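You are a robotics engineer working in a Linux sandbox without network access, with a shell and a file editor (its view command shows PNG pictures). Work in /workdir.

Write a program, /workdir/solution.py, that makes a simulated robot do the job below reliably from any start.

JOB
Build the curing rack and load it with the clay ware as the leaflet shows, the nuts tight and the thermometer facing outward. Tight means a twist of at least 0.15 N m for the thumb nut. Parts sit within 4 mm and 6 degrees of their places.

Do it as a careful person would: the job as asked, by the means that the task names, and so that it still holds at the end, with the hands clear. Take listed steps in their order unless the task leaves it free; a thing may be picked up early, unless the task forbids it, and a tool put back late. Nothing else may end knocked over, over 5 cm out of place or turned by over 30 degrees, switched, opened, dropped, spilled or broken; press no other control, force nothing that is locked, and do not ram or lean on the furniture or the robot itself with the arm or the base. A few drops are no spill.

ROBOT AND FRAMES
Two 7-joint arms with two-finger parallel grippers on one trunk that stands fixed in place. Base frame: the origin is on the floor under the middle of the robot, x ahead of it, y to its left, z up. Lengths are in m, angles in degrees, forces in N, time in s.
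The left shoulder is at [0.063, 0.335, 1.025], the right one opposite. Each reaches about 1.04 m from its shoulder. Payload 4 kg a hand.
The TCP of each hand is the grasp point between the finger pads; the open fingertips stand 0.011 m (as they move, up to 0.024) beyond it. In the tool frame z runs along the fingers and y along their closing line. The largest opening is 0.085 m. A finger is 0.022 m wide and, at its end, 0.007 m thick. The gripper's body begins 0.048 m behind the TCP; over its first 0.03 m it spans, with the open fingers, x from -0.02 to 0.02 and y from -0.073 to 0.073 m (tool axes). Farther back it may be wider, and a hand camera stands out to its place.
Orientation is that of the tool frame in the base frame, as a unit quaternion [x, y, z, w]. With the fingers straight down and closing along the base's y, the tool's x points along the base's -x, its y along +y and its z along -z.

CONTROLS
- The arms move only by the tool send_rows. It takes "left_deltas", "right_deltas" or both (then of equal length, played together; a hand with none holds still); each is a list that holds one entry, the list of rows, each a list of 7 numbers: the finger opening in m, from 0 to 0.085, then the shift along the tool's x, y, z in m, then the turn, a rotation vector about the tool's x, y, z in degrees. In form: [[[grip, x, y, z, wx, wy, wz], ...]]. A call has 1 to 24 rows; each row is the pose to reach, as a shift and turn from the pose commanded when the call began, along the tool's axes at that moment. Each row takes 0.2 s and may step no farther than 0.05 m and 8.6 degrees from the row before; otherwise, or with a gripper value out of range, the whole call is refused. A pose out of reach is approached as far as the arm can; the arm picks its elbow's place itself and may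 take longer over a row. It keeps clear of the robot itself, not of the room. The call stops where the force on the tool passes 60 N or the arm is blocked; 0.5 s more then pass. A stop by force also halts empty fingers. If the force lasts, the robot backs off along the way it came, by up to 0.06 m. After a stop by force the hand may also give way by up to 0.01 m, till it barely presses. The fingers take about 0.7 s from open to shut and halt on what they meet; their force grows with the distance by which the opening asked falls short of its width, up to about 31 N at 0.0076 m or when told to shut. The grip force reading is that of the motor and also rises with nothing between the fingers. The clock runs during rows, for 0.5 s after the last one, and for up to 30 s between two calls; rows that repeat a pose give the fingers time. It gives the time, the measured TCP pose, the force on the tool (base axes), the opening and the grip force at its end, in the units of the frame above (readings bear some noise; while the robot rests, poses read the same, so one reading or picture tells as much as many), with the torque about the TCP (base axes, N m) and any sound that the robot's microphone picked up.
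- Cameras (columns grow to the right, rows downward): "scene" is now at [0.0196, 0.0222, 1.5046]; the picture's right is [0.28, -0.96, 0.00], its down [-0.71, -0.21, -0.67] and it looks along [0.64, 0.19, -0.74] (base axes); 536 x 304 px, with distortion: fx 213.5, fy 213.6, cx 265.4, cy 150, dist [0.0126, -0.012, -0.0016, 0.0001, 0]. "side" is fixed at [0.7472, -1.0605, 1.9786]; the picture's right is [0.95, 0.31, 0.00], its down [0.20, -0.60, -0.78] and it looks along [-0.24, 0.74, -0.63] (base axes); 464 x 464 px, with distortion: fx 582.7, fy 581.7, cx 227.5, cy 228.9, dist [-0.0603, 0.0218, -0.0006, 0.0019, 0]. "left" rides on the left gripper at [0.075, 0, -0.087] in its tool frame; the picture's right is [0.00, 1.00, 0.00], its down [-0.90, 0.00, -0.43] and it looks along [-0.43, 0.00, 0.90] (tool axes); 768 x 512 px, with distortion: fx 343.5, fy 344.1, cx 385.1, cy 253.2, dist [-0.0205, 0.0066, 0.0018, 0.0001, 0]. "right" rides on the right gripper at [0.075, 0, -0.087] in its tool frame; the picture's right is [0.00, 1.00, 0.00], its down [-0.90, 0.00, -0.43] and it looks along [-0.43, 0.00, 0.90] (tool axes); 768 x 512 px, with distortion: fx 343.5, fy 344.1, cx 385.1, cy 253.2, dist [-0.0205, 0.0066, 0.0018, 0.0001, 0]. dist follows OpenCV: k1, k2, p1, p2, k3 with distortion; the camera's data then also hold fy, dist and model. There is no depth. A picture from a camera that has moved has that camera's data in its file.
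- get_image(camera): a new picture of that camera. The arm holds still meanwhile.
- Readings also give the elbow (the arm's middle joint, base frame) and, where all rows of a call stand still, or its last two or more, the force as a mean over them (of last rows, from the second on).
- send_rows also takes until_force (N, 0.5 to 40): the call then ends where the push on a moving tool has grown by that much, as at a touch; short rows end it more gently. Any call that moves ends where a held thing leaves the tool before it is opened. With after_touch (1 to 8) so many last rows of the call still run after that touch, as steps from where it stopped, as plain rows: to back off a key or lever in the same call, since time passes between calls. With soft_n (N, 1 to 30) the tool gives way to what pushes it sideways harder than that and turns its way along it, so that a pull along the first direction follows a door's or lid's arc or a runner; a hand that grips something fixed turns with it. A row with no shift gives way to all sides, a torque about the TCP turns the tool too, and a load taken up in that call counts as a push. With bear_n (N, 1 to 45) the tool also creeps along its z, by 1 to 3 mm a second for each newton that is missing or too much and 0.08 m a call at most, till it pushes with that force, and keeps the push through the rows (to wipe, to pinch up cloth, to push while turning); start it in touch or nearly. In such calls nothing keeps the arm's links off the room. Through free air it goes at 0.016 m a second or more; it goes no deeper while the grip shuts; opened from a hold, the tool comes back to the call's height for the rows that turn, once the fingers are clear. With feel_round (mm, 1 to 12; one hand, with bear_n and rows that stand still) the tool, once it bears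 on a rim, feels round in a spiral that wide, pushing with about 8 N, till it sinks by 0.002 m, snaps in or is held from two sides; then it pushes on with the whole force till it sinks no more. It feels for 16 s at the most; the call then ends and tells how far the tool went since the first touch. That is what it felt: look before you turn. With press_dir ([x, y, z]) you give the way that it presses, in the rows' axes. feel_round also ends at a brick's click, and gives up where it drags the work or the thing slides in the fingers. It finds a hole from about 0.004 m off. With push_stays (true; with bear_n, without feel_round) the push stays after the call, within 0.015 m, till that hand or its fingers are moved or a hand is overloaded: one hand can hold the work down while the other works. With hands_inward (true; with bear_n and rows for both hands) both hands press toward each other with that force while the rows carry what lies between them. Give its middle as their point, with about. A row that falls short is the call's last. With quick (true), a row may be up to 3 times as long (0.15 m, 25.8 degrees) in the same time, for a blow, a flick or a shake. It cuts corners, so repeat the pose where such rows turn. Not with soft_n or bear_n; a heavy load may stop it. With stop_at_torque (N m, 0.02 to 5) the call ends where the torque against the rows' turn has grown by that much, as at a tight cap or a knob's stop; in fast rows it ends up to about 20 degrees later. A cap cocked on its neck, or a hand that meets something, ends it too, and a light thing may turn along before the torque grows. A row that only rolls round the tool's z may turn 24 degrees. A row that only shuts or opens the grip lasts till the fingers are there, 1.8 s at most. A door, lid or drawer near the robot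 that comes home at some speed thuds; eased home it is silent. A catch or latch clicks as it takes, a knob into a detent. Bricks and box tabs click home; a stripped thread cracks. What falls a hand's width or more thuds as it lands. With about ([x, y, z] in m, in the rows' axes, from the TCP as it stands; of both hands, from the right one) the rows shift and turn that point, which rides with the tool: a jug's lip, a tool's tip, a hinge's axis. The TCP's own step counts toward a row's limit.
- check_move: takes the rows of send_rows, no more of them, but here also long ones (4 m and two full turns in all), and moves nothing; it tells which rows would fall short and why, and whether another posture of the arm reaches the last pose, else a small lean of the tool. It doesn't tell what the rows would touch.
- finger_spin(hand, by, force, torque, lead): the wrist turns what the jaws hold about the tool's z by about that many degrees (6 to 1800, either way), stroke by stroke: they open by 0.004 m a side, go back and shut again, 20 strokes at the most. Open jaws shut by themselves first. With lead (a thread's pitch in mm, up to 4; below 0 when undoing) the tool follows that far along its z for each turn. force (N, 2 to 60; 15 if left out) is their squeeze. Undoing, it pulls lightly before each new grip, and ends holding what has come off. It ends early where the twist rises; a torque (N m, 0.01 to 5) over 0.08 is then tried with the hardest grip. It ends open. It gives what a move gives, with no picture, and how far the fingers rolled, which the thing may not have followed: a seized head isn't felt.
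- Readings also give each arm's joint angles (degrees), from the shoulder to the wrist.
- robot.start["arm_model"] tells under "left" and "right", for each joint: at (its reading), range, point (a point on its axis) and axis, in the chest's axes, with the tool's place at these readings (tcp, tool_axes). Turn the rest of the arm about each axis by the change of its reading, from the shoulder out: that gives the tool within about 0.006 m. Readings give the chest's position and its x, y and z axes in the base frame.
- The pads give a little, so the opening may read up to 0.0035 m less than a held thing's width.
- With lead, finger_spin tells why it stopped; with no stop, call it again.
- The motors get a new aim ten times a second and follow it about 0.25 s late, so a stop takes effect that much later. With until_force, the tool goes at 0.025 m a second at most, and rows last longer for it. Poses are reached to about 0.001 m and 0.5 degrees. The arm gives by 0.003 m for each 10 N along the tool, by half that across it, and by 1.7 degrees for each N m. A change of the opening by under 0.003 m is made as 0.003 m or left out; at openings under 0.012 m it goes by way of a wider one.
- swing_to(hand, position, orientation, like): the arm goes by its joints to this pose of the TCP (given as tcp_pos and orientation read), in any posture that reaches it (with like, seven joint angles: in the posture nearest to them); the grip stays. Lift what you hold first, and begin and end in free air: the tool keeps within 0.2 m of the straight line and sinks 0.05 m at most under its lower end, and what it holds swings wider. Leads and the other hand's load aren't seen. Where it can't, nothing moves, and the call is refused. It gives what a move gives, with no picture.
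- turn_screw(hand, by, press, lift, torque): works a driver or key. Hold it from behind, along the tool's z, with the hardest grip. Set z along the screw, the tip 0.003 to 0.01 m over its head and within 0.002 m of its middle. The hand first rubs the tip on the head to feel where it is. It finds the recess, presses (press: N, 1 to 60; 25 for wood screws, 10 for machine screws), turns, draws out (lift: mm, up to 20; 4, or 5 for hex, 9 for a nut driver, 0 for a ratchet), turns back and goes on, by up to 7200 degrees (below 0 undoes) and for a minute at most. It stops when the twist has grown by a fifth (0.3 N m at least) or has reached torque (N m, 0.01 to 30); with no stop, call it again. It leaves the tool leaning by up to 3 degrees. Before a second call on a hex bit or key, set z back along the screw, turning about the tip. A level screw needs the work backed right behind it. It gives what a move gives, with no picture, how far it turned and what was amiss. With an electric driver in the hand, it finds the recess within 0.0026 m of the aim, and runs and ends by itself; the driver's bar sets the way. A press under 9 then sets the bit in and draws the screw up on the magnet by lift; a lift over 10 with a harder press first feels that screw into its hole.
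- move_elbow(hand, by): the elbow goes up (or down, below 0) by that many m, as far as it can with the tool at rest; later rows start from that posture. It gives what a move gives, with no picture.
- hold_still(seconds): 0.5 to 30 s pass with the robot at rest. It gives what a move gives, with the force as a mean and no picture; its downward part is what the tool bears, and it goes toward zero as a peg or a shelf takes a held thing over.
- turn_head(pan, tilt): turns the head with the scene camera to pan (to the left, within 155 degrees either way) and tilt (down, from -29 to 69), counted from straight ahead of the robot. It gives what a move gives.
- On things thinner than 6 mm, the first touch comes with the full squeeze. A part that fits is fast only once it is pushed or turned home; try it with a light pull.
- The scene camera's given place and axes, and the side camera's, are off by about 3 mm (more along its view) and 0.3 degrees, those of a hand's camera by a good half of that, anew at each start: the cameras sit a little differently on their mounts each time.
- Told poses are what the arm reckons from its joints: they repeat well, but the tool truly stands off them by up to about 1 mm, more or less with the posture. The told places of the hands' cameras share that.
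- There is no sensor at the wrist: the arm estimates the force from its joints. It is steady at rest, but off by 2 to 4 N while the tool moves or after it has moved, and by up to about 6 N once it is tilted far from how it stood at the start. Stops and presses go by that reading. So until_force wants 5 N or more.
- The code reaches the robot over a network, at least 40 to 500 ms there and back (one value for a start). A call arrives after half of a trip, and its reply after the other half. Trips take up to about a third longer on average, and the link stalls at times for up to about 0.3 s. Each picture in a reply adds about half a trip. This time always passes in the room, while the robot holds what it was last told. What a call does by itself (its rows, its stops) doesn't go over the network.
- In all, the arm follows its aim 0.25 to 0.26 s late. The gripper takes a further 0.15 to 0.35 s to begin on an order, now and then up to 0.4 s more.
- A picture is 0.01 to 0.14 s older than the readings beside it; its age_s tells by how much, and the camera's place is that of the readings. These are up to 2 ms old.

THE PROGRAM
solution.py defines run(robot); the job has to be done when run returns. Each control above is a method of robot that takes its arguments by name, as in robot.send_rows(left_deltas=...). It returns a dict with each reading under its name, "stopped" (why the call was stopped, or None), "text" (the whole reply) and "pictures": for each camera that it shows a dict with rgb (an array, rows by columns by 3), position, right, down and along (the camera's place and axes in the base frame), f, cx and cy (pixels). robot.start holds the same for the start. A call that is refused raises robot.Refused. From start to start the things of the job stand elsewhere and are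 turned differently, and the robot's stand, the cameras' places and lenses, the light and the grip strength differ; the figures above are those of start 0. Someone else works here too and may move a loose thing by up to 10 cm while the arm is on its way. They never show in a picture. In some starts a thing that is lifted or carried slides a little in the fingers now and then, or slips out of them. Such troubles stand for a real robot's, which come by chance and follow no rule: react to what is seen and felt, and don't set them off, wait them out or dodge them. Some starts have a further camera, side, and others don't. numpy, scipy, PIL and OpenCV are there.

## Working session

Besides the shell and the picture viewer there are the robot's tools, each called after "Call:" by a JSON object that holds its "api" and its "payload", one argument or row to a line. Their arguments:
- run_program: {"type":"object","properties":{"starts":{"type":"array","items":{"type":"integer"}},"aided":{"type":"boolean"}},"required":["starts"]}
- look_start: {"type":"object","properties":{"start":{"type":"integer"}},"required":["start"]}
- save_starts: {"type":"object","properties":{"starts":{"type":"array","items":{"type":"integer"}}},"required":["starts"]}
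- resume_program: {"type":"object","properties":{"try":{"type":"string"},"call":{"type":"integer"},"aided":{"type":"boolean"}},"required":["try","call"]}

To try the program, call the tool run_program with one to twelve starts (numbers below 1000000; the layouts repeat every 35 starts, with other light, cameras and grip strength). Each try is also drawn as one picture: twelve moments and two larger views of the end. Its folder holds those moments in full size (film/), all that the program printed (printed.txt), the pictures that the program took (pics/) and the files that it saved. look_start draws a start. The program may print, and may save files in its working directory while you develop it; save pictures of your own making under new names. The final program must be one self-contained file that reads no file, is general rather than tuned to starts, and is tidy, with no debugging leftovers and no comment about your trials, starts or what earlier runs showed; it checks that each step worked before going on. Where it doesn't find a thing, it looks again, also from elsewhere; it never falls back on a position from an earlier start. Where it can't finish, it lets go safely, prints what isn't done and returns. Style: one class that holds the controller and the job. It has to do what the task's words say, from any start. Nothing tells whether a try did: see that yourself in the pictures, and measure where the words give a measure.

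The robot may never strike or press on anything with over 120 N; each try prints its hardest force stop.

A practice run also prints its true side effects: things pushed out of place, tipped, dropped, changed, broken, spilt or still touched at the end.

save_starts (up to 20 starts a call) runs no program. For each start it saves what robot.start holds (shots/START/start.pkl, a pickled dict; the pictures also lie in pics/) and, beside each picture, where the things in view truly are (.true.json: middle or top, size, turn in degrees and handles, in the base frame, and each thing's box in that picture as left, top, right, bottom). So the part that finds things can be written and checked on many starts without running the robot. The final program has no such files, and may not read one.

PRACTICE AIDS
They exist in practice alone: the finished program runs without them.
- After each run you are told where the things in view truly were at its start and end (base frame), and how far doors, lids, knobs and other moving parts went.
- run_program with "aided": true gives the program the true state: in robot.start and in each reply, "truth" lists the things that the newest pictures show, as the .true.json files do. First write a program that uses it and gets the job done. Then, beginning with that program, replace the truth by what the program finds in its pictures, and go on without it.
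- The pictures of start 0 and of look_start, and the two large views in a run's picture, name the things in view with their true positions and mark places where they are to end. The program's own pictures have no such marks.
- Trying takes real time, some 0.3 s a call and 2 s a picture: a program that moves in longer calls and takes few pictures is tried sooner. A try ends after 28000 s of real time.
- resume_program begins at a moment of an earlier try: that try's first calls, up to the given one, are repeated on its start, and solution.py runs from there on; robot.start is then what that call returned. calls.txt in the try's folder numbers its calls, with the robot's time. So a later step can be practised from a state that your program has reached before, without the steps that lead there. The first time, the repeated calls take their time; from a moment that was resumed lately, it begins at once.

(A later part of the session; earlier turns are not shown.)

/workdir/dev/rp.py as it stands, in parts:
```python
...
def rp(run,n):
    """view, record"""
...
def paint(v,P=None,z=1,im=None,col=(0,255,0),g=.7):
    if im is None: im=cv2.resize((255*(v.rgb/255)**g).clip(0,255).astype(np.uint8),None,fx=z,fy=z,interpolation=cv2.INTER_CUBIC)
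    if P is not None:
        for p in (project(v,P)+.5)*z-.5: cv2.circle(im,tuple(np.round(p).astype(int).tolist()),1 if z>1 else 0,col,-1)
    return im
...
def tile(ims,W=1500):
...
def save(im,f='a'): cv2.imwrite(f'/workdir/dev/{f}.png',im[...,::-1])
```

```bash
cd /workdir; awk '$1>=880 && $1<=1560' runs/036_start3/log.txt | cut -c1-190 | head -150
```

```text
  885.5 c384     examine v124x1 post(0.5139,0.2187,0.9313 y89.3 t83.6) err[5.9,13.7,-0.7 y0.3 T98] q1.54 s0.62
  890.5 c386     examine v125x2 post(0.5079,0.2064,0.9309 y78.9 t97.9) err[-0.1,1.4,-1.1 y-10.1 T98] q1.42 s0.92
  890.5 c386   !! next_move RuntimeError('no hand can bring the post to its seat')
  890.5 c386    inspect post(0.5079,0.2064,0.9309 y78.9 t97.9)
  898.8 c388     examine v126x1 post(0.5149,0.2181,0.9349 y-96.0 t79.8) err[6.9,13.1,2.9 y-5.0 T98] q1.45 s0.72
  903.8 c390     examine v127x2 post(0.5143,0.2183,0.9328 y-105.5 t82.2) err[6.3,13.3,0.8 y-14.5 T98] q1.41 s0.79
  903.8 c390   !! next_move RuntimeError('no hand can bring the post to its seat')
  903.8 c390    inspect post(0.5143,0.2183,0.9328 y-105.5 t82.2)
  912.2 c392     examine v128x1 post(0.5141,0.2187,0.9316 y-95.2 t83.4) err[6.1,13.7,-0.4 y-4.2 T98] q1.49 s0.62
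  917.2 c394     examine v129x2 post(0.5078,0.2065,0.9313 y76.6 t98.9) err[-0.2,1.5,-0.7 y-12.4 T98] q1.28 s0.92
  917.2 c394   !! next_move RuntimeError('no hand can bring the post to its seat')
  917.2 c394    inspect post(0.5078,0.2065,0.9313 y76.6 t98.9)
  925.7 c396     examine v130x1 post(0.5149,0.2178,0.9352 y83.8 t79.4) err[6.9,12.8,3.2 y-5.2 T98] q1.43 s0.73
  930.8 c398     examine v131x2 post(0.5149,0.2180,0.9335 y24.8 t81.5) err[6.9,13.0,1.5 y25.8 T98] q1.40 s0.80
  930.8 c398   !! next_move RuntimeError('no hand can bring the post to its seat')
  930.8 c398    inspect post(0.5149,0.2180,0.9335 y24.8 t81.5)
  939.0 c400     examine v132x1 post(0.5141,0.2186,0.9317 y89.6 t83.5) err[6.1,13.6,-0.3 y0.6 T98] q1.55 s0.62
  944.0 c402     examine v133x2 post(0.5142,0.2183,0.9323 y77.3 t82.5) err[6.2,13.3,0.3 y-11.7 T98] q1.40 s0.79
  944.0 c402   !! next_move RuntimeError('no hand can bring the post to its seat')
  944.0 c402    inspect post(0.5142,0.2183,0.9323 y77.3 t82.5)
  952.3 c404     examine v134x1 post(0.5139,0.2187,0.9320 y87.7 t83.4) err[5.9,13.7,-0.0 y-1.3 T98] q1.49 s0.63
  957.2 c406     examine v135x2 post(0.5078,0.2065,0.9309 y-104.8 t98.1) err[-0.2,1.5,-1.1 y-13.8 T98] q1.43 s0.92
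  957.2 c406   !! next_move RuntimeError('no hand can bring the post to its seat')
  957.2 c406    inspect post(0.5078,0.2065,0.9309 y-104.8 t98.1)
  965.6 c408     examine v136x1 post(0.5148,0.2181,0.9351 y-93.7 t79.8) err[6.8,13.1,3.1 y-2.7 T98] q1.44 s0.73
  970.7 c410     examine v137x2 post(0.5150,0.2181,0.9342 y-155.2 t81.3) err[7.0,13.1,2.2 y25.8 T98] q1.39 s0.82
  970.7 c410   !! next_move RuntimeError('no hand can bring the post to its seat')
  970.7 c410    inspect post(0.5150,0.2181,0.9342 y-155.2 t81.3)
  979.0 c412     examine v138x1 post(0.5139,0.2188,0.9318 y-97.4 t83.1) err[5.9,13.8,-0.2 y-6.4 T98] q1.45 s0.63
  984.0 c414     examine v139x2 post(0.5077,0.2066,0.9313 y-103.6 t98.6) err[-0.3,1.6,-0.7 y-12.6 T98] q1.36 s0.92
  984.0 c414   !! next_move RuntimeError('no hand can bring the post to its seat')
  984.0 c414    inspect post(0.5077,0.2066,0.9313 y-103.6 t98.6)
  992.7 c416     examine v140x1 post(0.5151,0.2179,0.9354 y85.3 t79.6) err[7.1,12.9,3.4 y-3.7 T98] q1.36 s0.73
  997.7 c418     examine v141x2 post(0.5150,0.2180,0.9337 y24.2 t81.6) err[7.0,13.0,1.7 y25.2 T98] q1.39 s0.81
  997.7 c418   !! next_move RuntimeError('no hand can bring the post to its seat')
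  997.7 c418    inspect post(0.5150,0.2180,0.9337 y24.2 t81.6)
 1006.0 c420     examine v142x1 post(0.5139,0.2185,0.9318 y88.2 t83.3) err[5.9,13.5,-0.2 y-0.8 T98] q1.45 s0.63
 1011.0 c422     examine v143x2 post(0.5077,0.2063,0.9307 y76.4 t98.1) err[-0.3,1.3,-1.3 y-12.6 T98] q1.40 s0.92
 1011.0 c422   !! next_move RuntimeError('no hand can bring the post to its seat')
 1011.0 c422   next_move left cost0.1 pitch10 direct
 1011.0 c422   pick post(0.6207,0.4698,0.9793 y0.2 t0.0) left
 1022.9 c426    examine v144x1 post(0.6205,0.4691,0.9794 y0.6 t0.0) err[0.5,2.1,0.4 y0.6 T0] q1.81 s1.00
 1027.5 c428    order until_fo=8.0 ->None  z0.9972 F[0.6, -1.5, 0.6] w0.0399
 1029.0 c430    order until_fo=8.0 ->None  z0.9975 F[0.4, -0.6, 1.4] w0.0399
 1033.3 c433     order until_fo=14.0 ->None  z1.0331 F[0.6, -2.1, 0.5] w0.0141
 1033.3 c433    lift v146 e[-0.5  0.2  0.1] w0.0141 F26.4 tilt10 left
 1037.0 c436    DROP post [0.613 0.38  1.033]
 1037.0 c436   !! drive RuntimeError('the post is not in the fingers as it should be')
 1037.0 c436  empty_hand
 1041.5 c438  seek post(0.6104,0.3210,1.0153 y-0.4 t0.3)
 1044.9 c440   candidates v148 1.28post(0.5218,0.2310,0.9319 y-118.3 t90.0) 1.05post(0.7335,0.4796,0.9319 y90.0 t90.0) 1.02post(0.4016,0.0059,0.9319 y-175.3 t90.0) 0.75post(0.6073,0.4261,0.9
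 1044.9 c440   inspect post(0.5218,0.2310,0.9319 y-118.3 t90.0)
 1049.9 c442    examine v149x1 post(0.5447,0.2679,0.9691 y43.4 t174.9) err[5.7,-8.1,20.1 y-5.6 T77] q1.36 s0.93
 1053.8 c444    examine v150x2 NOT post(0.5447,0.2679,0.9691 y43.4 t174.9) err[5.7,-8.1,20.1 y-5.6 T77] q0.71 s0.72
 1053.8 c444   inspect post(0.7335,0.4796,0.9319 y90.0 t90.0)
 1062.2 c448    examine v151x1 NOT post(0.7335,0.4796,0.9319 y90.0 t90.0) err[43.5,12.6,-47.1 y0.0 T0] q0.89 s0.97
 1068.9 c452   candidates v152 1.28post(0.4578,0.2036,0.9319 y-89.7 t90.0) 0.90post(0.5142,0.2177,0.9319 y63.0 t90.0) 0.85post(0.6203,0.4228,0.9792 y10.2 t0.0) 0.72post(0.4997,0.2506,0.9792 
 1068.9 c452   inspect post(0.4578,0.2036,0.9319 y-89.7 t90.0)
 1073.9 c454    examine v153x1 post(0.4899,0.2134,0.9689 y88.5 t172.8) err[-18.1,8.4,36.9 y-0.5 T98] q1.47 s0.93
 1079.0 c456    examine v154x2 NOT post(0.4899,0.2134,0.9689 y88.5 t172.8) err[-18.1,8.4,36.9 y-0.5 T98] q0.76 s0.95
 1087.9 c460   candidates v155 1.31post(0.5158,0.2190,0.9317 y59.0 t90.0) 1.11post(0.4563,0.2025,0.9318 y-89.5 t90.0) 0.95post(0.5981,0.1818,0.9319 y-87.5 t90.0) 0.88post(0.5036,-0.0467,0.93
 1095.5 c464   candidates v156 1.12post(0.7351,0.4448,0.9319 y-89.2 t90.0) 1.01post(0.4906,0.1684,0.9318 y64.8 t90.0) 0.96post(0.5092,0.2041,0.9319 y63.2 t90.0) 0.86post(0.5818,0.5841,0.9792
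 1095.5 c464   inspect post(0.7351,0.4448,0.9319 y-89.2 t90.0)
 1102.8 c468    examine v157x1 post(0.7309,0.4191,0.9692 y-89.2 t177.3) err[40.9,-47.9,-9.8 y0.8 T0] q1.40 s0.92
 1109.1 c471    examine v158x2 post(0.7331,0.4190,0.9730 y-90.0 t177.8) err[43.1,-48.0,-6.0 y0.0 T0] q1.13 s0.99
 1109.1 c471   next_move left cost0.4 pitch20 direct
 1109.1 c471   pick post(0.6904,0.4700,0.9792 y-0.1 t0.0) left
 1115.2 c473    examine v159x1 post(0.6903,0.4692,0.9790 y0.6 t0.0) err[0.3,2.2,0.0 y0.6 T0] q1.86 s1.00
 1119.7 c475    order until_fo=8.0 ->None  z0.9965 F[0.6, -0.9, 1.9] w0.0405
 1121.2 c477    order until_fo=8.0 ->None  z0.9956 F[1.3, -1.9, 0.6] w0.0405
 1125.5 c480     order until_fo=14.0 ->None  z1.0318 F[0.7, -2.0, -0.2] w0.0141
 1125.5 c480    lift v161 e[-0.2  0.4 -0.5] w0.0141 F26.5 tilt20 left
 1129.2 c483    DROP post [0.669 0.415 1.032]
 1129.2 c483   !! drive RuntimeError('the left arm was stopped on its way: the held thing left the tool')
 1129.2 c483  empty_hand
 1129.2 c483   set_down
 1131.9 c484     order  -> the held thing left the tool  z1.0386 F[0.3, -1.7, 1.8] w0.0
 1131.9 c484    !! drive RuntimeError('the post is not in the fingers as it should be')
 1135.9 c486  seek post(0.5069,0.1977,1.0212 y-40.6 t5.2)
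 1139.8 c488   candidates v163 1.27post(0.5686,0.2384,0.9793 y9.9 t0.0) 1.12post(0.4219,-0.0328,0.9319 y-121.9 t90.0) 0.96post(0.4190,0.0139,0.9793 y48.8 t0.0) 0.95post(0.6013,-0.0602,0.9793
 1139.8 c488   inspect post(0.5686,0.2384,0.9793 y9.9 t0.0)
 1148.4 c492    examine v164x1 post(0.5640,0.2384,0.9695 y5.4 t0.0) err[-4.0,2.4,-9.5 y-0.6 T0] q1.82 s0.76
 1153.4 c494    examine v165x2 post(0.5675,0.2372,0.9793 y2.5 t0.0) err[-0.5,1.2,0.3 y-3.5 T0] q1.38 s0.95
 1153.4 c494   next_move left cost0.0 pitch-0 direct
 1153.4 c494   pick post(0.5675,0.2372,0.9793 y2.5 t0.0) left
 1158.6 c496    examine v166x1 post(0.5641,0.2371,0.9721 y8.6 t0.0) err[-3.9,1.1,-6.9 y2.6 T0] q1.91 s0.77
 1163.2 c498    order until_fo=8.0 ->None  z0.9894 F[-0.7, -2.4, 2.5] w0.0399
 1163.2 c499    examine v167x2 post(0.5599,0.2366,0.9728 y2.4 t0.0) err[-8.1,0.6,-6.2 y-3.6 T0] q1.17 s0.93
 1164.7 c500    order until_fo=8.0 ->None  z0.9909 F[0.1, -1.3, -0.1] w0.0399
 1164.7 c501    examine v168x2 post(0.5609,0.2364,0.9732 y7.2 t0.0) err[-7.1,0.4,-5.8 y1.2 T0] q1.52 s0.95
 1168.9 c503     order until_fo=14.0 ->None  z1.0267 F[-0.5, -1.9, 0.0] w0.0141
 1168.9 c503    lift v168 e[ 0.3 -0.8 -0.3] w0.0141 F25.7 tilt0 left
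 1170.4 c505   measure_load v169 SLID post(0.6089,0.2047,1.0430 y-1.2 t0.5) err[-0.1,0.7,0.0 y0.8 T0] q1.39/1.96 in[ 6.9  0.  11.5]
 1170.4 c505   measure_seat v169 NOT pan(0.5378,0.0888,0.9288 y89.0 t0.0) err[74.8,228.8,-0.2 y-7.0 T0] q0.49
 1170.4 c505   seek pan(0.5378,0.0888,0.9288 y89.0 t0.0)
 1183.6 c510    candidates v170 1.53pan(0.4654,-0.1380,0.9282 y95.9 t0.0)
 1183.6 c510    inspect pan(0.4654,-0.1380,0.9282 y95.9 t0.0)
 1191.7 c514     examine v171x1 pan(0.4645,-0.1384,0.9272 y96.0 t0.0) err[1.5,1.6,-1.8 y0.0 T0] q1.83 s0.94
 1196.0 c516     examine v172x2 pan(0.4645,-0.1385,0.9275 y96.0 t0.0) err[1.5,1.5,-1.5 y-0.0 T0] q1.86 s0.88
 1196.0 c516  !! fill RuntimeError('the rack was not where it was expected')
 1196.0 c516  empty_hand
 1196.0 c516   set_down
 1209.7 c520     order  ->None crash, crash, crash, thud, thud, thud, thud z0.9989 F[-1.6, 3.3, 1.5] w0.0141
 1210.8 c521     order  ->None thud z0.999 F[-3.9, 8.9, -0.3] w0.0141
 1210.8 c522    measure_load v173 SLID post(0.3275,0.0838,0.9859 y0.4 t1.5) err[-0.5,0.8,-1.1 y0.4 T1] q0.83/1.46 in[ 5.6  0.  13.4]
 1214.4 c524    order until_fo=6.0 -> the force on the tool changed by as much as was a  z0.991 F[0.6, -1.4, 0.2] w0.0141
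 1218.4 c526   next_move right cost0.1 pitch-0 direct
 1218.4 c526   pick post(0.3334,0.0746,0.9777 y0.0 t1.5) right
 1234.2 c533    examine v174x1 post(0.3346,0.0745,0.9790 y-1.5 t0.0) err[0.6,1.5,-0.0 y-1.5 T0] q1.60 s1.00
 1238.9 c535    order until_fo=8.0 ->None  z0.9968 F[-3.0, 0.3, 0.3] w0.0405
 1238.9 c536    examine v175x2 post(0.3346,0.0750,0.9795 y-1.1 t0.0) err[0.6,2.0,0.5 y-1.1 T0] q1.47 s1.00
 1240.5 c537    order until_fo=8.0 ->None  z0.9983 F[-1.6, 0.1, 0.2] w0.0405
 1240.5 c538    examine v176x2 post(0.3347,0.0740,0.9774 y-0.5 t0.0) err[0.7,1.0,-1.6 y-0.5 T0] q1.51 s1.00
 1242.0 c539    order until_fo=8.0 ->None  z0.9962 F[-1.1, -0.2, 0.6] w0.0405
 1242.0 c540    examine v177x2 post(0.3338,0.0712,0.9699 y-7.2 t0.0) err[-0.2,-1.8,-9.1 y-7.2 T0] q1.31 s1.00
 1244.8 c541  fill OPEN post cpu 189
 1244.8 c541   next_move left cost0.1 pitch-0 direct
 1244.8 c541   pick post(0.3344,0.0712,0.9700 y-7.8 t0.0) left
 1260.6 c548    examine v178x1 post(0.3342,0.0737,0.9790 y-2.1 t0.0) err[0.2,0.7,-0.0 y-2.1 T0] q1.71 s1.00
 1265.3 c550    order until_fo=8.0 ->None  z0.9967 F[1.0, -3.0, 0.3] w0.0399
 1265.3 c551    examine v179x2 post(0.3342,0.0736,0.9793 y-0.3 t0.0) err[0.2,0.6,0.3 y-0.3 T0] q1.64 s1.00
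 1266.9 c552    order until_fo=8.0 ->None  z0.9967 F[0.7, -2.3, -0.3] w0.0399
 1266.9 c553    examine v180x2 post(0.3340,0.0736,0.9788 y0.2 t0.0) err[0.0,0.6,-0.2 y0.2 T0] q1.65 s1.00
 1271.4 c555     order until_fo=14.0 ->None  z1.0334 F[-0.3, -2.3, -0.3] w0.0141
 1271.4 c555    lift v180 e[-0.2  0.3  0.2] w0.0141 F25.7 tilt0 left
 1273.9 c557   measure_load v181 post(0.5150,-0.0166,1.0360 y5.7 t0.4) err[-0.0,0.4,0.0 y-0.3 T0] q1.73/1.80 in[ 0.2 -0.1 18.4]
 1273.9 c557   measure_seat v181 NOT pan(0.4645,-0.1385,0.9288 y96.0 t0.0) err[-64.5,114.5,-0.2 y-14.0 T0] q0.44
 1273.9 c557   seek pan(0.4645,-0.1385,0.9288 y96.0 t0.0)
 1289.1 c563    candidates v182 1.54pan(0.5312,-0.2502,0.9285 y110.6 t0.0)
 1289.1 c563    inspect pan(0.5312,-0.2502,0.9285 y110.6 t0.0)
 1296.8 c567     examine v183x1 pan(0.5305,-0.2513,0.9272 y110.5 t0.0) err[1.5,1.7,-1.8 y0.5 T0] q1.89 s0.88
 1301.2 c569     examine v184x2 pan(0.5306,-0.2513,0.9271 y110.5 t0.0) err[1.6,1.7,-1.9 y0.5 T0] q1.86 s0.81
 1301.2 c569  !! fill RuntimeError('the rack was not where it was expected')
 1301.2 c569  empty_hand
 1301.2 c569   set_down
 1316.2 c575    measure_load v185 post(0.3291,0.0012,0.9891 y-89.7 t0.2) err[0.1,1.2,0.1 y0.3 T0] q1.37/1.44 in[ 0.1  0.3 18.5]
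 1319.1 c577    order until_fo=6.0 -> the force on the tool changed by as much as was a  z1.0 F[-0.4, -1.7, 1.0] w0.0141
 1322.9 c579   next_move right cost0.0 pitch-0 direct
 1322.9 c579   pick post(0.3306,0.0004,0.9815 y-90.2 t0.2) right
 1338.8 c586    examine v186x1 post(0.3308,0.0012,0.9795 y-92.0 t0.0) err[0.8,1.2,-2.5 y-2.0 T0] q1.69 s1.00
 1343.4 c588    order until_fo=8.0 ->None  z0.9973 F[-0.7, -1.6, 0.3] w0.0399
 1343.4 c589    examine v187x2 post(0.3310,0.0012,0.9800 y-91.8 t0.0) err[1.0,1.2,-2.0 y-1.8 T0] q1.57 s0.99
 1344.9 c590    order until_fo=8.0 ->None  z0.999 F[-0.3, 0.0, -0.7] w0.0399
 1344.9 c591    examine v188x2 post(0.3312,0.0013,0.9801 y-89.1 t0.0) err[1.2,1.3,-1.9 y0.9 T0] q1.59 s1.00
 1349.4 c593     order until_fo=14.0 ->None  z1.0356 F[-1.0, -0.7, -0.9] w0.0141
 1349.4 c593    lift v188 e[-0.4 -0.6  0.3] w0.0141 F25.9 tilt0 right
 1352.7 c595   measure_load v189 post(0.5501,-0.1193,1.0349 y-159.1 t1.0) err[0.1,0.7,-2.1 y0.9 T1] q1.59/1.62 in[-0.1  0.  18.3]
 1352.7 c595   measure_seat v189 pan(0.5307,-0.2514,0.9273 y110.6 t0.0) err[1.7,1.6,-1.7 y0.6 T0] q1.95
 1354.7 c597   measure_seat v190 pan(0.5310,-0.2514,0.9269 y110.5 t0.0) err[2.0,1.6,-2.1 y0.5 T0] q1.84
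 1356.4 c599   measure_seat v191 pan(0.5307,-0.2512,0.9269 y110.5 t0.0) err[1.7,1.8,-2.1 y0.5 T0] q1.86
```

```bash
cd /workdir; for d in runs/*; do if [ -f $d/log.txt ] && ! grep -q DROP $d/log.txt; then grep -H -B3 -A3 "left the tool" $d/log.txt | cut -c1-210 | head -12; fi; done | head -90
```

```text
runs/020_start0/log.txt-  488.2 c329    examine v114 deck(0.5842,0.4941,0.9408 y2.1 t0.0) err[0.2,0.1,-0.2 y0.1 T0] q2.09 s0.94
runs/020_start0/log.txt-  492.7 c331    order until_fo=8.0 ->None  z0.9488 F[-1.2, 2.3, -1.7] w0.0665
runs/020_start0/log.txt-  496.1 c334    lift v115 e[-0.6 -0.   0.3] w0.0522 F30.7
runs/020_start0/log.txt:  497.8 c335   order  -> the held thing left the tool thud z1.0878 F[-1.0, 1.4, -0.1] w0.0
runs/020_start0/log.txt-  497.8 c335  !! fill RuntimeError('the deck is not in the fingers as it should be')
runs/020_start0/log.txt-  497.8 c335  recover
runs/020_start0/log.txt-  501.5 c338   examine v116 NOT deck(0.5793,0.4826,1.0794 y3.3 t0.2) err[6.3,-10.4,138.4 y1.3 T0] q0.49 s0.89
runs/020_start14/log.txt-  444.4 c262   measure_load v92 SLID post(0.4740,0.1470,1.0143 y-9.1 t6.8) err[-0.0,-0.0,-1.7 y-1.1 T9] q0.30/0.96 in[-1.6  0.4 21.1]
runs/020_start14/log.txt-  444.4 c262   measure_seat v92 NOT pan(0.5188,0.0080,0.9288 y81.8 t0.0) err[8.8,-3.0,-23.2 y-0.2 T11] q0.85
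runs/020_start14/log.txt-  444.4 c262   seek pan(0.5188,0.0080,0.9288 y81.8 t0.0)
runs/020_start14/log.txt:  447.6 c263    order  -> the held thing left the tool thud z1.2189 F[0.4, -1.2, 1.5] w0.0
runs/020_start14/log.txt-  447.6 c263   !! seek RuntimeError('the post is not in the fingers as it should be')
runs/020_start14/log.txt-  447.6 c263  recover
runs/020_start14/log.txt-  453.4 c266   examine v93 NOT post(0.4668,0.1714,1.1978 y-9.1 t5.2) err[-56.2,-35.6,197.8 y-14.1 T6] q0.60 s1.00
runs/020_start2/log.txt-  299.1 c141    examine v49 deck(0.5996,0.5000,0.9405 y2.3 t0.0) err[0.6,0.0,-0.5 y0.3 T0] q2.07 s0.93
runs/020_start2/log.txt-  304.7 c143    order until_fo=8.0 ->None  z0.9481 F[0.6, -0.7, 1.0] w0.0663
runs/020_start2/log.txt-  309.1 c146    lift v50 e[-0.4 -0.4 -0.5] w0.0519 F26.0
runs/020_start2/log.txt:  311.5 c147   order  -> the held thing left the tool thud z1.0718 F[0.0, -0.5, 0.2] w0.0
runs/020_start2/log.txt-  311.5 c147  !! fill RuntimeError('the deck is not in the fingers as it should be')
runs/020_start2/log.txt-  311.5 c147  recover
runs/020_start2/log.txt-  315.8 c150   examine v51 NOT deck(0.5652,0.4998,1.0642 y2.3 t0.2) err[-36.8,-1.2,123.2 y0.3 T0] q0.45 s0.92
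runs/021_start0/log.txt-  493.8 c333  order seconds=0.5 ->None  z1.22 F[1.1, 1.2, 0.4] w0.0851
runs/021_start0/log.txt:  501.6 c339  order  -> the held thing left the tool  z1.0495 F[0.2, 0.2, 0.0] w0.0416
runs/021_start0/log.txt-  508.4 c342  order hand=left ->None  z1.299 F[0.7, 1.0, -1.0] w0.0
runs/025_start14/log.txt-  384.0 c216    !! order RuntimeError('swing_to was refused: it found no way there; nothing moved')
runs/025_start14/log.txt-  389.7 c218    examine v67x1 deck(0.6143,0.3028,0.9391 y2.5 t0.0) err[-0.7,0.8,-1.9 y0.5 T0] q2.03 s0.92
runs/025_start14/log.txt-  394.3 c220    order until_fo=8.0 ->None  z0.9466 F[-0.4, -0.9, 0.3] w0.0663
runs/025_start14/log.txt:  398.5 c223     order  -> the held thing left the tool  z0.9732 F[0.3, -0.7, 1.2] w0.0377
runs/025_start14/log.txt-  398.5 c223    !! lift RuntimeError('the deck is not in the fingers as it should be')
runs/025_start14/log.txt-  398.5 c223  empty_hand
runs/025_start14/log.txt-  400.6 c224   order until_fo=6.0 -> the force on the tool changed by as much as was a  z0.9511 F[-0.4, -0.1, 0.9] w0.0
runs/025_start2/log.txt-  487.4 c223    order until_fo=8.0 ->None  z0.948 F[0.9, -0.7, -0.3] w0.0663
runs/025_start2/log.txt-  489.2 c225    order until_fo=8.0 ->None  z0.9486 F[0.0, -1.2, 0.4] w0.0663
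runs/025_start2/log.txt-  493.9 c228    lift v68 e[0.  0.4 0.1] w0.0519 F25.9 tilt0 left
runs/025_start2/log.txt:  497.3 c229    order  -> the held thing left the tool  z1.0728 F[0.4, -1.6, -0.1] w0.0
runs/025_start2/log.txt-  497.3 c229   !! drive RuntimeError('the deck is not in the fingers as it should be')
runs/025_start2/log.txt-  497.3 c229  empty_hand
runs/025_start2/log.txt-  501.6 c231  seek deck(0.4940,0.4218,1.0646 y-23.9 t0.2)
--
runs/025_start2/log.txt-  553.9 c250    order until_fo=8.0 ->None  z0.9588 F[0.4, -0.3, 0.8] w0.0663
runs/025_start2/log.txt-  555.7 c252    order until_fo=8.0 ->None  z0.9582 F[-0.4, -0.5, -0.1] w0.0663
runs/025_start2/log.txt-  560.4 c255    lift v75 e[ 0.   0.4 -0.5] w0.0519 F25.5 tilt6 left
runs/025_start2/log.txt:  563.7 c256    order  -> the held thing left the tool  z1.072 F[1.0, 0.5, 1.1] w0.0191
runs/026_start2/log.txt-  380.5 c184  examine v1x1 deck(0.5995,0.5000,0.9405 y2.3 t0.0) err[0.5,-0.0,-0.5 y0.3 T0] q2.10 s0.96
runs/026_start2/log.txt-  388.2 c186  order until_fo=8 ->None  z0.9524 F[0.2, -1.9, 1.0] w0.0296
runs/026_start2/log.txt-  404.3 c191  order seconds=10 ->None  z1.1998 F[-0.8, 0.5, -2.2] w0.085
runs/026_start2/log.txt:  418.3 c199  order  -> the held thing left the tool  z0.9889 F[0.6, -0.8, 0.2] w0.0
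runs/026_start2/log.txt-  435.9 c208  order until_fo=10 -> the force on the tool changed by as much as was a  z0.9669 F[0.1, -0.8, 2.9] w0.0
runs/026_start2/log.txt-  444.1 c212  examine v8x1 NOT deck(0.5995,0.5000,0.9409 y2.3 t0.0) err[36.5,3.0,-0.1 y1.3 T0] q0.48 s0.95
runs/026_start2/log.txt-  452.0 c214  order until_fo=8 ->None  z0.9516 F[0.4, -0.1, 1.9] w0.0503
runs/026_start2/log.txt-  468.8 c219  order seconds=10 ->None  z1.1998 F[-1.5, -0.4, -0.6] w0.085
runs/026_start2/log.txt:  485.6 c229  order  -> the held thing left the tool  z0.9875 F[0.2, -0.9, -0.7] w0.0
runs/026_start2/log.txt-  498.2 c236  order until_fo=10 -> the force on the tool changed by as much as was a  z0.9668 F[0.2, -0.9, 0.2] w0.0
runs/026_start2/log.txt-  506.3 c240  examine v15x1 NOT deck(0.5995,0.5000,0.9409 y2.3 t0.0) err[61.5,-13.0,-0.1 y1.3 T0] q0.23 s0.96
runs/026_start2/log.txt-  511.4 c242  order until_fo=8 ->None  z0.9503 F[-1.2, -1.9, 3.5] w0.0663
runs/027_start2/log.txt-  440.8 c214  examine v10x1 deck(0.5984,0.5007,0.9405 y2.9 t0.0) err[0.4,-0.3,-0.5 y-0.1 T0] q2.13 s0.95
runs/027_start2/log.txt-  446.5 c216  order until_fo=8 ->None  z0.9489 F[2.3, -0.5, 0.6] w0.0663
runs/027_start2/log.txt-  463.1 c221  order seconds=10 ->None  z1.1998 F[-0.7, 0.8, -3.0] w0.085
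runs/027_start2/log.txt:  467.3 c224  order  -> the held thing left the tool  z0.984 F[-0.6, -1.4, 0.5] w0.0417
runs/027_start2/log.txt-  491.1 c238  order until_fo=10 ->None  z0.9516 F[0.6, -2.7, 3.9] w0.0
runs/027_start2/log.txt-  497.0 c243  examine v18x1 deck(0.5559,0.5001,0.9400 y3.1 t0.0) err[0.9,0.1,-1.0 y0.1 T0] q1.61 s0.78
runs/027_start2/log.txt-  505.4 c245  order until_fo=8 ->None  z0.9494 F[0.4, -1.5, 0.9] w0.0663
runs/028_start0/log.txt-  780.0 c454    examine v105x2 nut(0.3307,-0.0802,0.9229 y45.1 t0.0) err[0.7,-1.2,0.9 T0] q2.00 s1.00
runs/028_start0/log.txt-  783.1 c456     order until_fo=14.0 ->None  z0.959 F[0.0, -0.1, -0.1] w0.0252
runs/028_start0/log.txt-  783.1 c456    lift v105 e[-0.5  0.1 -0.6] w0.0252 F31.2 tilt0 left
runs/028_start0/log.txt:  785.2 c457    order  -> the held thing left the tool thud z1.0739 F[-0.3, 1.1, -0.7] w0.0
runs/028_start0/log.txt-  785.2 c457   !! drive RuntimeError('the nut is not in the fingers as it should be')
runs/028_start0/log.txt-  785.2 c457  empty_hand
runs/028_start0/log.txt-  788.5 c459  seek nut(0.3829,-0.0203,1.0549 y71.1 t0.3)
runs/028_start14/log.txt-  917.6 c457    examine v103x2 nut(0.5428,-0.4805,0.9321 y0.0 t0.0) err[0.8,1.5,0.1 T0] q1.84 s1.00
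runs/028_start14/log.txt-  921.1 c459     order until_fo=14.0 ->None  z0.9691 F[-1.1, 0.3, -0.5] w0.0252
runs/028_start14/log.txt-  921.1 c459    lift v103 e[-0.4 -0.1  0.4] w0.0252 F29.9 tilt0 right
runs/028_start14/log.txt:  926.5 c460    order  -> the held thing left the tool  z1.0873 F[-1.2, 0.5, 1.1] w0.0
runs/028_start14/log.txt-  926.5 c460   !! drive RuntimeError('the nut is not in the fingers as it should be')
runs/028_start14/log.txt-  926.5 c460  empty_hand
runs/028_start14/log.txt-  930.1 c462  seek nut(0.4994,-0.0120,1.0673 y114.0 t0.1)
runs/028_start2/log.txt-  467.5 c228     order until_fo=14.0 ->None  z0.9685 F[1.9, -0.2, -3.2] w0.0254
runs/028_start2/log.txt-  467.5 c228    lift v68 e[ 0.  -0.7 -0.5] w0.0254 F25.7 tilt0 right
runs/028_start2/log.txt-  467.5 c228   set_down
runs/028_start2/log.txt:  471.7 c229     order  -> the held thing left the tool  z0.9671 F[-1.9, 0.9, -1.5] w0.0
runs/028_start2/log.txt-  471.7 c229    !! drive RuntimeError('the nut is not in the fingers as it should be')
runs/028_start2/log.txt-  471.7 c229  empty_hand
runs/028_start2/log.txt-  475.9 c231  seek nut(0.3249,0.0005,0.9480 y-0.1 t0.4)
runs/034_start0/log.txt-  145.7 c79     examine v21x2 pot(0.7061,-0.1303,0.9560 y0.0 t0.0) err[0.1,-0.3,1.0 T0] q2.22 s0.91
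runs/034_start0/log.txt-  149.5 c81      order until_fo=14.0 ->None  z0.975 F[0.5, -0.7, -0.3] w0.0703
runs/034_start0/log.txt-  149.5 c81     lift v21 e[ 0.  -0.   0.7] w0.0703 F30.8 tilt20 right
runs/034_start0/log.txt:  152.0 c82     order  -> the held thing left the tool  z0.9787 F[-1.8, -1.0, 0.9] w0.0
runs/034_start0/log.txt-  152.0 c82    !! drive RuntimeError('the pot is not in the fingers as it should be')
runs/034_start0/log.txt-  152.0 c82   empty_hand
runs/034_start0/log.txt-  155.7 c84   seek pot(0.6056,-0.0428,0.9765 y-2.3 t0.6)
```

```bash
cd /workdir; grep -h "SLID" runs/0[12]*/log.txt runs/034*/log.txt | grep -v deck | cut -c1-170 | awk '{print $5, $(NF-3), $(NF-2), $(NF-1), $NF}' | cut -c1-100 | head -70; ls runs | wc -l
```

```text
SLID in[-2.9 0.3 18. ]
SLID q0.94/1.40 in[-1.3 -0.2 21.9]
SLID q0.70/1.02 in[-1. 0.5 19.1]
SLID in[ 0.3 -0.1 22.5]
SLID q0.34/1.35 in[-1.7 -0.3 18.8]
SLID q0.49/1.78 in[-1. -0.1 21.4]
SLID q1.13/1.41 in[-0.5 -0.2 21.6]
SLID q0.30/0.96 in[-1.6 0.4 21.1]
SLID q1.03/1.28 in[-0.8 0.1 2.3]
SLID q1.15/1.63 in[-1.2 0. 1.2]
SLID q1.04/1.38 in[-2. -0.1 24.4]
SLID in[-3.5 -0.1 4. ]
SLID q1.29/1.59 in[-0.7 0.1 20.9]
SLID q0.72/1.59 in[-0.4 0. 29.4]
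SLID q1.37/1.58 in[-1.7 -0.1 18.5]
SLID q1.51/1.70 in[-1.3 0.5 2.5]
SLID q1.07/1.46 in[-4.3 0.3 23.8]
SLID q0.92/1.22 in[-4.3 0.3 23.7]
SLID q0.89/1.21 in[-4.7 0.4 24.1]
SLID q0.90/1.19 in[-4.6 0.4 23.8]
SLID q1.20/1.50 in[-3.1 -0.3 21.8]
SLID q1.03/1.37 in[-2.1 -0.3 20.4]
67
```

```bash
cd /workdir; grep -n "DROP post" runs/036_start20/log.txt | cut -c1-100; awk '/DROP post/{c++} c==1' runs/036_start20/log.txt | cut -c1-200 | head -48; cat dev/rp.py; cat dev/t6.py
```

```text
108:  302.4 c160    DROP post [0.601 0.146 1.032]
310:  831.6 c430    DROP post [0.596 0.315 1.033]
415: 1130.8 c579    DROP post [0.596 0.274 1.034]
464: 1335.8 c685    DROP post [0.581 0.256 1.032]
  302.4 c160    DROP post [0.601 0.146 1.032]
  302.4 c160   !! drive RuntimeError('the post is not in the fingers as it should be')
  302.4 c160  empty_hand
  306.5 c162  seek post(0.6149,0.0864,1.0144 y-41.3 t3.9)
  310.3 c164   candidates v50 1.18post(0.6523,0.5182,0.9319 y157.9 t90.0) 1.10post(0.7579,0.4895,0.9319 y-21.8 t90.0) 0.98post(0.6130,0.1370,0.9320 y113.0 t90.0) 0.94post(0.6420,-0.1062,0.9319 y-135.0
  310.3 c164   inspect post(0.6523,0.5182,0.9319 y157.9 t90.0)
  318.4 c168    examine v51x1 NOT post(0.6523,0.5182,0.9319 y157.9 t90.0) err[37.3,89.2,-47.1 y-20.1 T0] q0.72 s1.00
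  318.4 c168   inspect post(0.6130,0.1370,0.9320 y113.0 t90.0)
  325.1 c172    examine v52x1 post(0.6198,0.1292,0.9256 y-52.4 t92.4) err[3.8,-9.8,3.6 y-17.4 T90] q1.18 s1.00
  329.9 c174    examine v53x2 post(0.6160,0.1397,0.9225 y-158.3 t89.9) err[-0.0,0.7,0.5 y-33.3 T90] q1.54 s1.00
  329.9 c174   next_move left cost0.4 pitch90 post(0.3300,0.0000,0.9219 y-45.0 t90.0)
  329.9 c174   pick post(0.6160,0.1397,0.9225 y-158.3 t89.9) left
  336.1 c176    examine v54x1 post(0.6157,0.1396,0.9253 y173.8 t87.0) err[-0.3,0.6,3.3 y28.8 T90] q1.60 s1.00
  340.4 c178    order until_fo=8.0 ->None  z0.9424 F[-0.9, -0.2, -0.6] w0.0397
  340.4 c179    examine v55x2 post(0.6151,0.1397,0.9238 y132.6 t88.0) err[-0.9,0.7,1.8 y-12.4 T90] q1.60 s1.00
  341.8 c180    order until_fo=8.0 ->None  z0.941 F[-0.1, 0.7, 0.3] w0.0397
  341.8 c181    examine v56x2 post(0.6149,0.1401,0.9231 y60.1 t88.9) err[-1.1,1.1,1.1 y5.1 T90] q1.59 s1.00
  345.9 c183     order until_fo=14.0 ->None  z0.9777 F[0.5, -0.3, -0.2] w0.0141
  345.9 c183    lift v56 e[ 0.4 -0.6  0. ] w0.0141 F29.6 tilt2 left
  345.9 c183   set_down
  349.3 c185    measure_load v57 post(0.3298,-0.0000,0.9430 y-22.8 t90.8) err[0.8,-1.0,1.0 y-5.8 T92] q1.28/1.48 in[-5.4  0.  18.6]
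  353.4 c187    order until_fo=6.0 -> the force on the tool changed by as much as was a  z0.9412 F[0.1, -0.8, -1.1] w0.0141
  357.0 c189   inspect post(0.3306,-0.0007,0.9225 y152.4 t89.5)
  359.0 c191    examine v58x1 post(0.3168,0.0126,0.9317 y170.6 t80.3) err[-12.2,12.6,9.7 y35.6 T90] q1.57 s1.00
  363.2 c193    examine v59x2 post(0.3284,-0.0013,0.9330 y-175.2 t103.6) err[-0.6,-1.3,11.0 y-40.2 T90] q0.99 s1.00
  363.2 c193  fill OPEN post cpu 45
  363.2 c193   next_move left cost0.2 pitch100 post(0.3300,0.0000,0.9219 y-45.0 t90.0)
  363.2 c193   pick post(0.3284,-0.0013,0.9330 y-175.2 t103.6) left
  370.0 c195    examine v60x1 post(0.3279,0.0005,0.9333 y170.0 t104.9) err[-1.1,0.5,11.3 y35.0 T90] q1.17 s0.86
  374.4 c197    order until_fo=8.0 ->None  z0.9445 F[-0.3, -0.3, 0.5] w0.0397
  374.4 c198    examine v61x2 post(0.3262,0.0030,0.9406 y148.5 t116.3) err[-2.8,3.0,18.6 y13.5 T90] q1.15 s0.76
  376.9 c199  fill OPEN post cpu 47
  376.9 c199   next_move right cost0.4 pitch-100 post(0.3300,0.0000,0.9219 y-45.0 t90.0)
  376.9 c199   pick post(0.3262,0.0030,0.9406 y148.5 t116.3) right
  395.5 c206    examine v62x1 post(0.3289,0.0000,0.9297 y166.8 t100.1) err[-0.1,0.0,7.7 y31.8 T90] q1.38 s1.00
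  400.0 c208    order until_fo=8.0 ->None  z0.943 F[0.8, -2.3, -1.2] w0.0397
  400.0 c209    examine v63x2 post(0.3295,0.0003,0.9310 y142.0 t102.9) err[0.5,0.3,9.0 y7.0 T90] q1.18 s1.00
  404.2 c211     order until_fo=14.0 ->None  z0.9794 F[-1.2, -2.7, -2.0] w0.0141
  404.2 c211    lift v63 e[-0.3 -0.   0.5] w0.0141 F29.7 tilt3 right
  404.2 c211   set_down
  405.8 c213    measure_load v64 SLID post(0.3305,-0.0008,0.9308 y-49.3 t83.2) err[0.5,0.2,-2.2 y3.7 T80] q0.90/1.39 in[ 5.4  0.  23. ]
  409.8 c215    order until_fo=6.0 -> the force on the tool changed by as much as was a  z0.9446 F[0.6, 0.1, -3.7] w0.0141
  413.6 c217   inspect post(0.3302,0.0004,0.9214 y115.0 t90.4)
  418.3 c219    examine v65x1 post(0.3199,0.0109,0.9230 y32.1 t89.2) err[-10.1,9.9,1.0 y-12.9 T90] q1.51 s1.00
  422.5 c221    examine v66x2 post(0.3197,0.0104,0.9227 y57.0 t90.6) err[-10.3,9.4,0.7 y12.0 T90] q1.42 s1.00
  422.5 c221  fill OPEN post cpu 50
  422.5 c221   next_move right cost0.2 pitch90 post(0.3300,0.0000,0.9219 y-45.0 t90.0)
  422.5 c221   pick post(0.3197,0.0104,0.9227 y57.0 t90.6) right
import sys,glob,pickle,time,os
exec(open('/workdir/src/p1.py').read()+open('/workdir/src/p2.py').read()+open('/workdir/src/p3.py').read()+open('/workdir/src/p4.py').read())
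np.set_printoptions(precision=4,suppress=True,linewidth=170)
KINDS={'blue oven pan':PAN,'little clay pot':POT,'clay beaker':BEAKER,'square post':POST,'upper deck':DECK,'thumb nut':NUT,'oven thermometer':THERMOMETER}
def truths(truth):
    L=[]
    for t in truth:
        k=KINDS.get(t['name'])
        if k is None: continue
        p=thing(k,shift(*t['centre'])@turn(z=t['yaw'])@shift(*-k.middle)); p.t=t; L.append(p)
    return L
def rp(run,n):
    """view, record"""
    base=f'/workdir/runs/{run}/v{n:03d}'
    d=Record(**pickle.load(open(base+'.pkl','rb')))
    pic=dict(d.pic,rgb=cv2.imread(base+'.jpg')[...,::-1])
    hand=d.camera
    v=make_view(pic,d.state[hand+'_width'],d.mount) if hand in SIDES else make_view(pic)
    d.parts=[thing(globals()[n],p) for n,p,b in d.things]
    for t,(n,p,b) in zip(d.parts,d.things): t.base=None if b is None else d.parts[b]
    d.true=truths(d.truth); d.picture=pic
    return v,d
def count(run): return len(glob.glob(f'/workdir/runs/{run}/v*.pkl'))
def paint(v,P=None,z=1,im=None,col=(0,255,0),g=.7):
    if im is None: im=cv2.resize((255*(v.rgb/255)**g).clip(0,255).astype(np.uint8),None,fx=z,fy=z,interpolation=cv2.INTER_CUBIC)
    if P is not None:
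        for p in (project(v,P)+.5)*z-.5: cv2.circle(im,tuple(np.round(p).astype(int).tolist()),1 if z>1 else 0,col,-1)
    return im
def crop(v,im,P,z,m=20):
    q=project(v,P); a=np.clip(q.min(0)-m,0,[767,511]).astype(int); b=np.clip(q.max(0)+m,0,[767,511]).astype(int)
    return im[a[1]*z:b[1]*z,a[0]*z:b[0]*z]
def tile(ims,W=1500):
    rows=[];cur=[];w=0
    for im in ims:
        if cur and w+im.shape[1]>W: rows.append(cur);cur=[];w=0
        cur.append(im);w+=im.shape[1]+4
    rows.append(cur)
    H=sum(max(i.shape[0] for i in r)+4 for r in rows); W=max(sum(i.shape[1]+4 for i in r) for r in rows)
    out=np.zeros((H,W,3),np.uint8);y=0
    for r in rows:
        x=0
        for i in r: out[y:y+i.shape[0],x:x+i.shape[1]]=i;x+=i.shape[1]+4
        y+=max(i.shape[0] for i in r)+4
    return out
def save(im,f='a'): cv2.imwrite(f'/workdir/dev/{f}.png',im[...,::-1])
from rp import *
def job(run,name):
    d=Record(**pickle.load(open(f'/workdir/runs/{run}/{name}.pkl','rb')))
    J=Job(Record(start={})); J.things=[thing(globals()[n],p) for n,p,b in d.things]
    for t,(n,p,b) in zip(J.things,d.things): t.base=None if b is None else J.things[b]
    J.seats=[Record(kind=globals()[k],host=J.things[h],offset=o,part=None if p is None else J.things[p],**m) for k,h,o,p,m in d.seats]
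    return J
if __name__=='__main__':
  J=job('034_start0','s1548'); th=J.every(THERMOMETER)[0]; seat=J.seats[-1]; goal=place_of(seat); obs=J.besides([th])
  spot=J.free_spots(th)[0]; print(spot[:3,3],lowest(th))
  def show(n,P,G):
    b=plan_transfer(thing(THERMOMETER,P),G,obs,[]); print(n,round(b.cost,2),*([b.hand,round(tilt_of(P@b.grip)),round(tilt_of(G@b.spin@b.grip))] if b.cost<np.inf else []))
  stop=J.next_move(seat)[1].goal
  for n,P in (('real',th.pose),('real+2',shift(z=.002)@th.pose),('stop',stop),('stop-2',shift(z=-.002)@stop)):
    show(n+' goal',P,goal); show(n+' spot',P,spot)
  show('standing',spot,goal)
  print(th.pose,stop)
```

```bash
cd /workdir/dev; export OMP_NUM_THREADS=1 OPENBLAS_NUM_THREADS=1; cat > q1.py <<'E'
from rp import *
ims=[]
for run,n in [('036_start3',124),('036_start3',125),('036_start3',149),('036_start3',158),('036_start20',52),('036_start20',53),('036_start20',58),('036_start20',59),('036_start20',50)]:
    v,d=rp(run,n); im=paint(v,g=.8); ims.append(cv2.resize(im,None,fx=.64,fy=.64,interpolation=cv2.INTER_AREA))
save(tile(ims))
E
python3 q1.py
```

```text
(no output)
```

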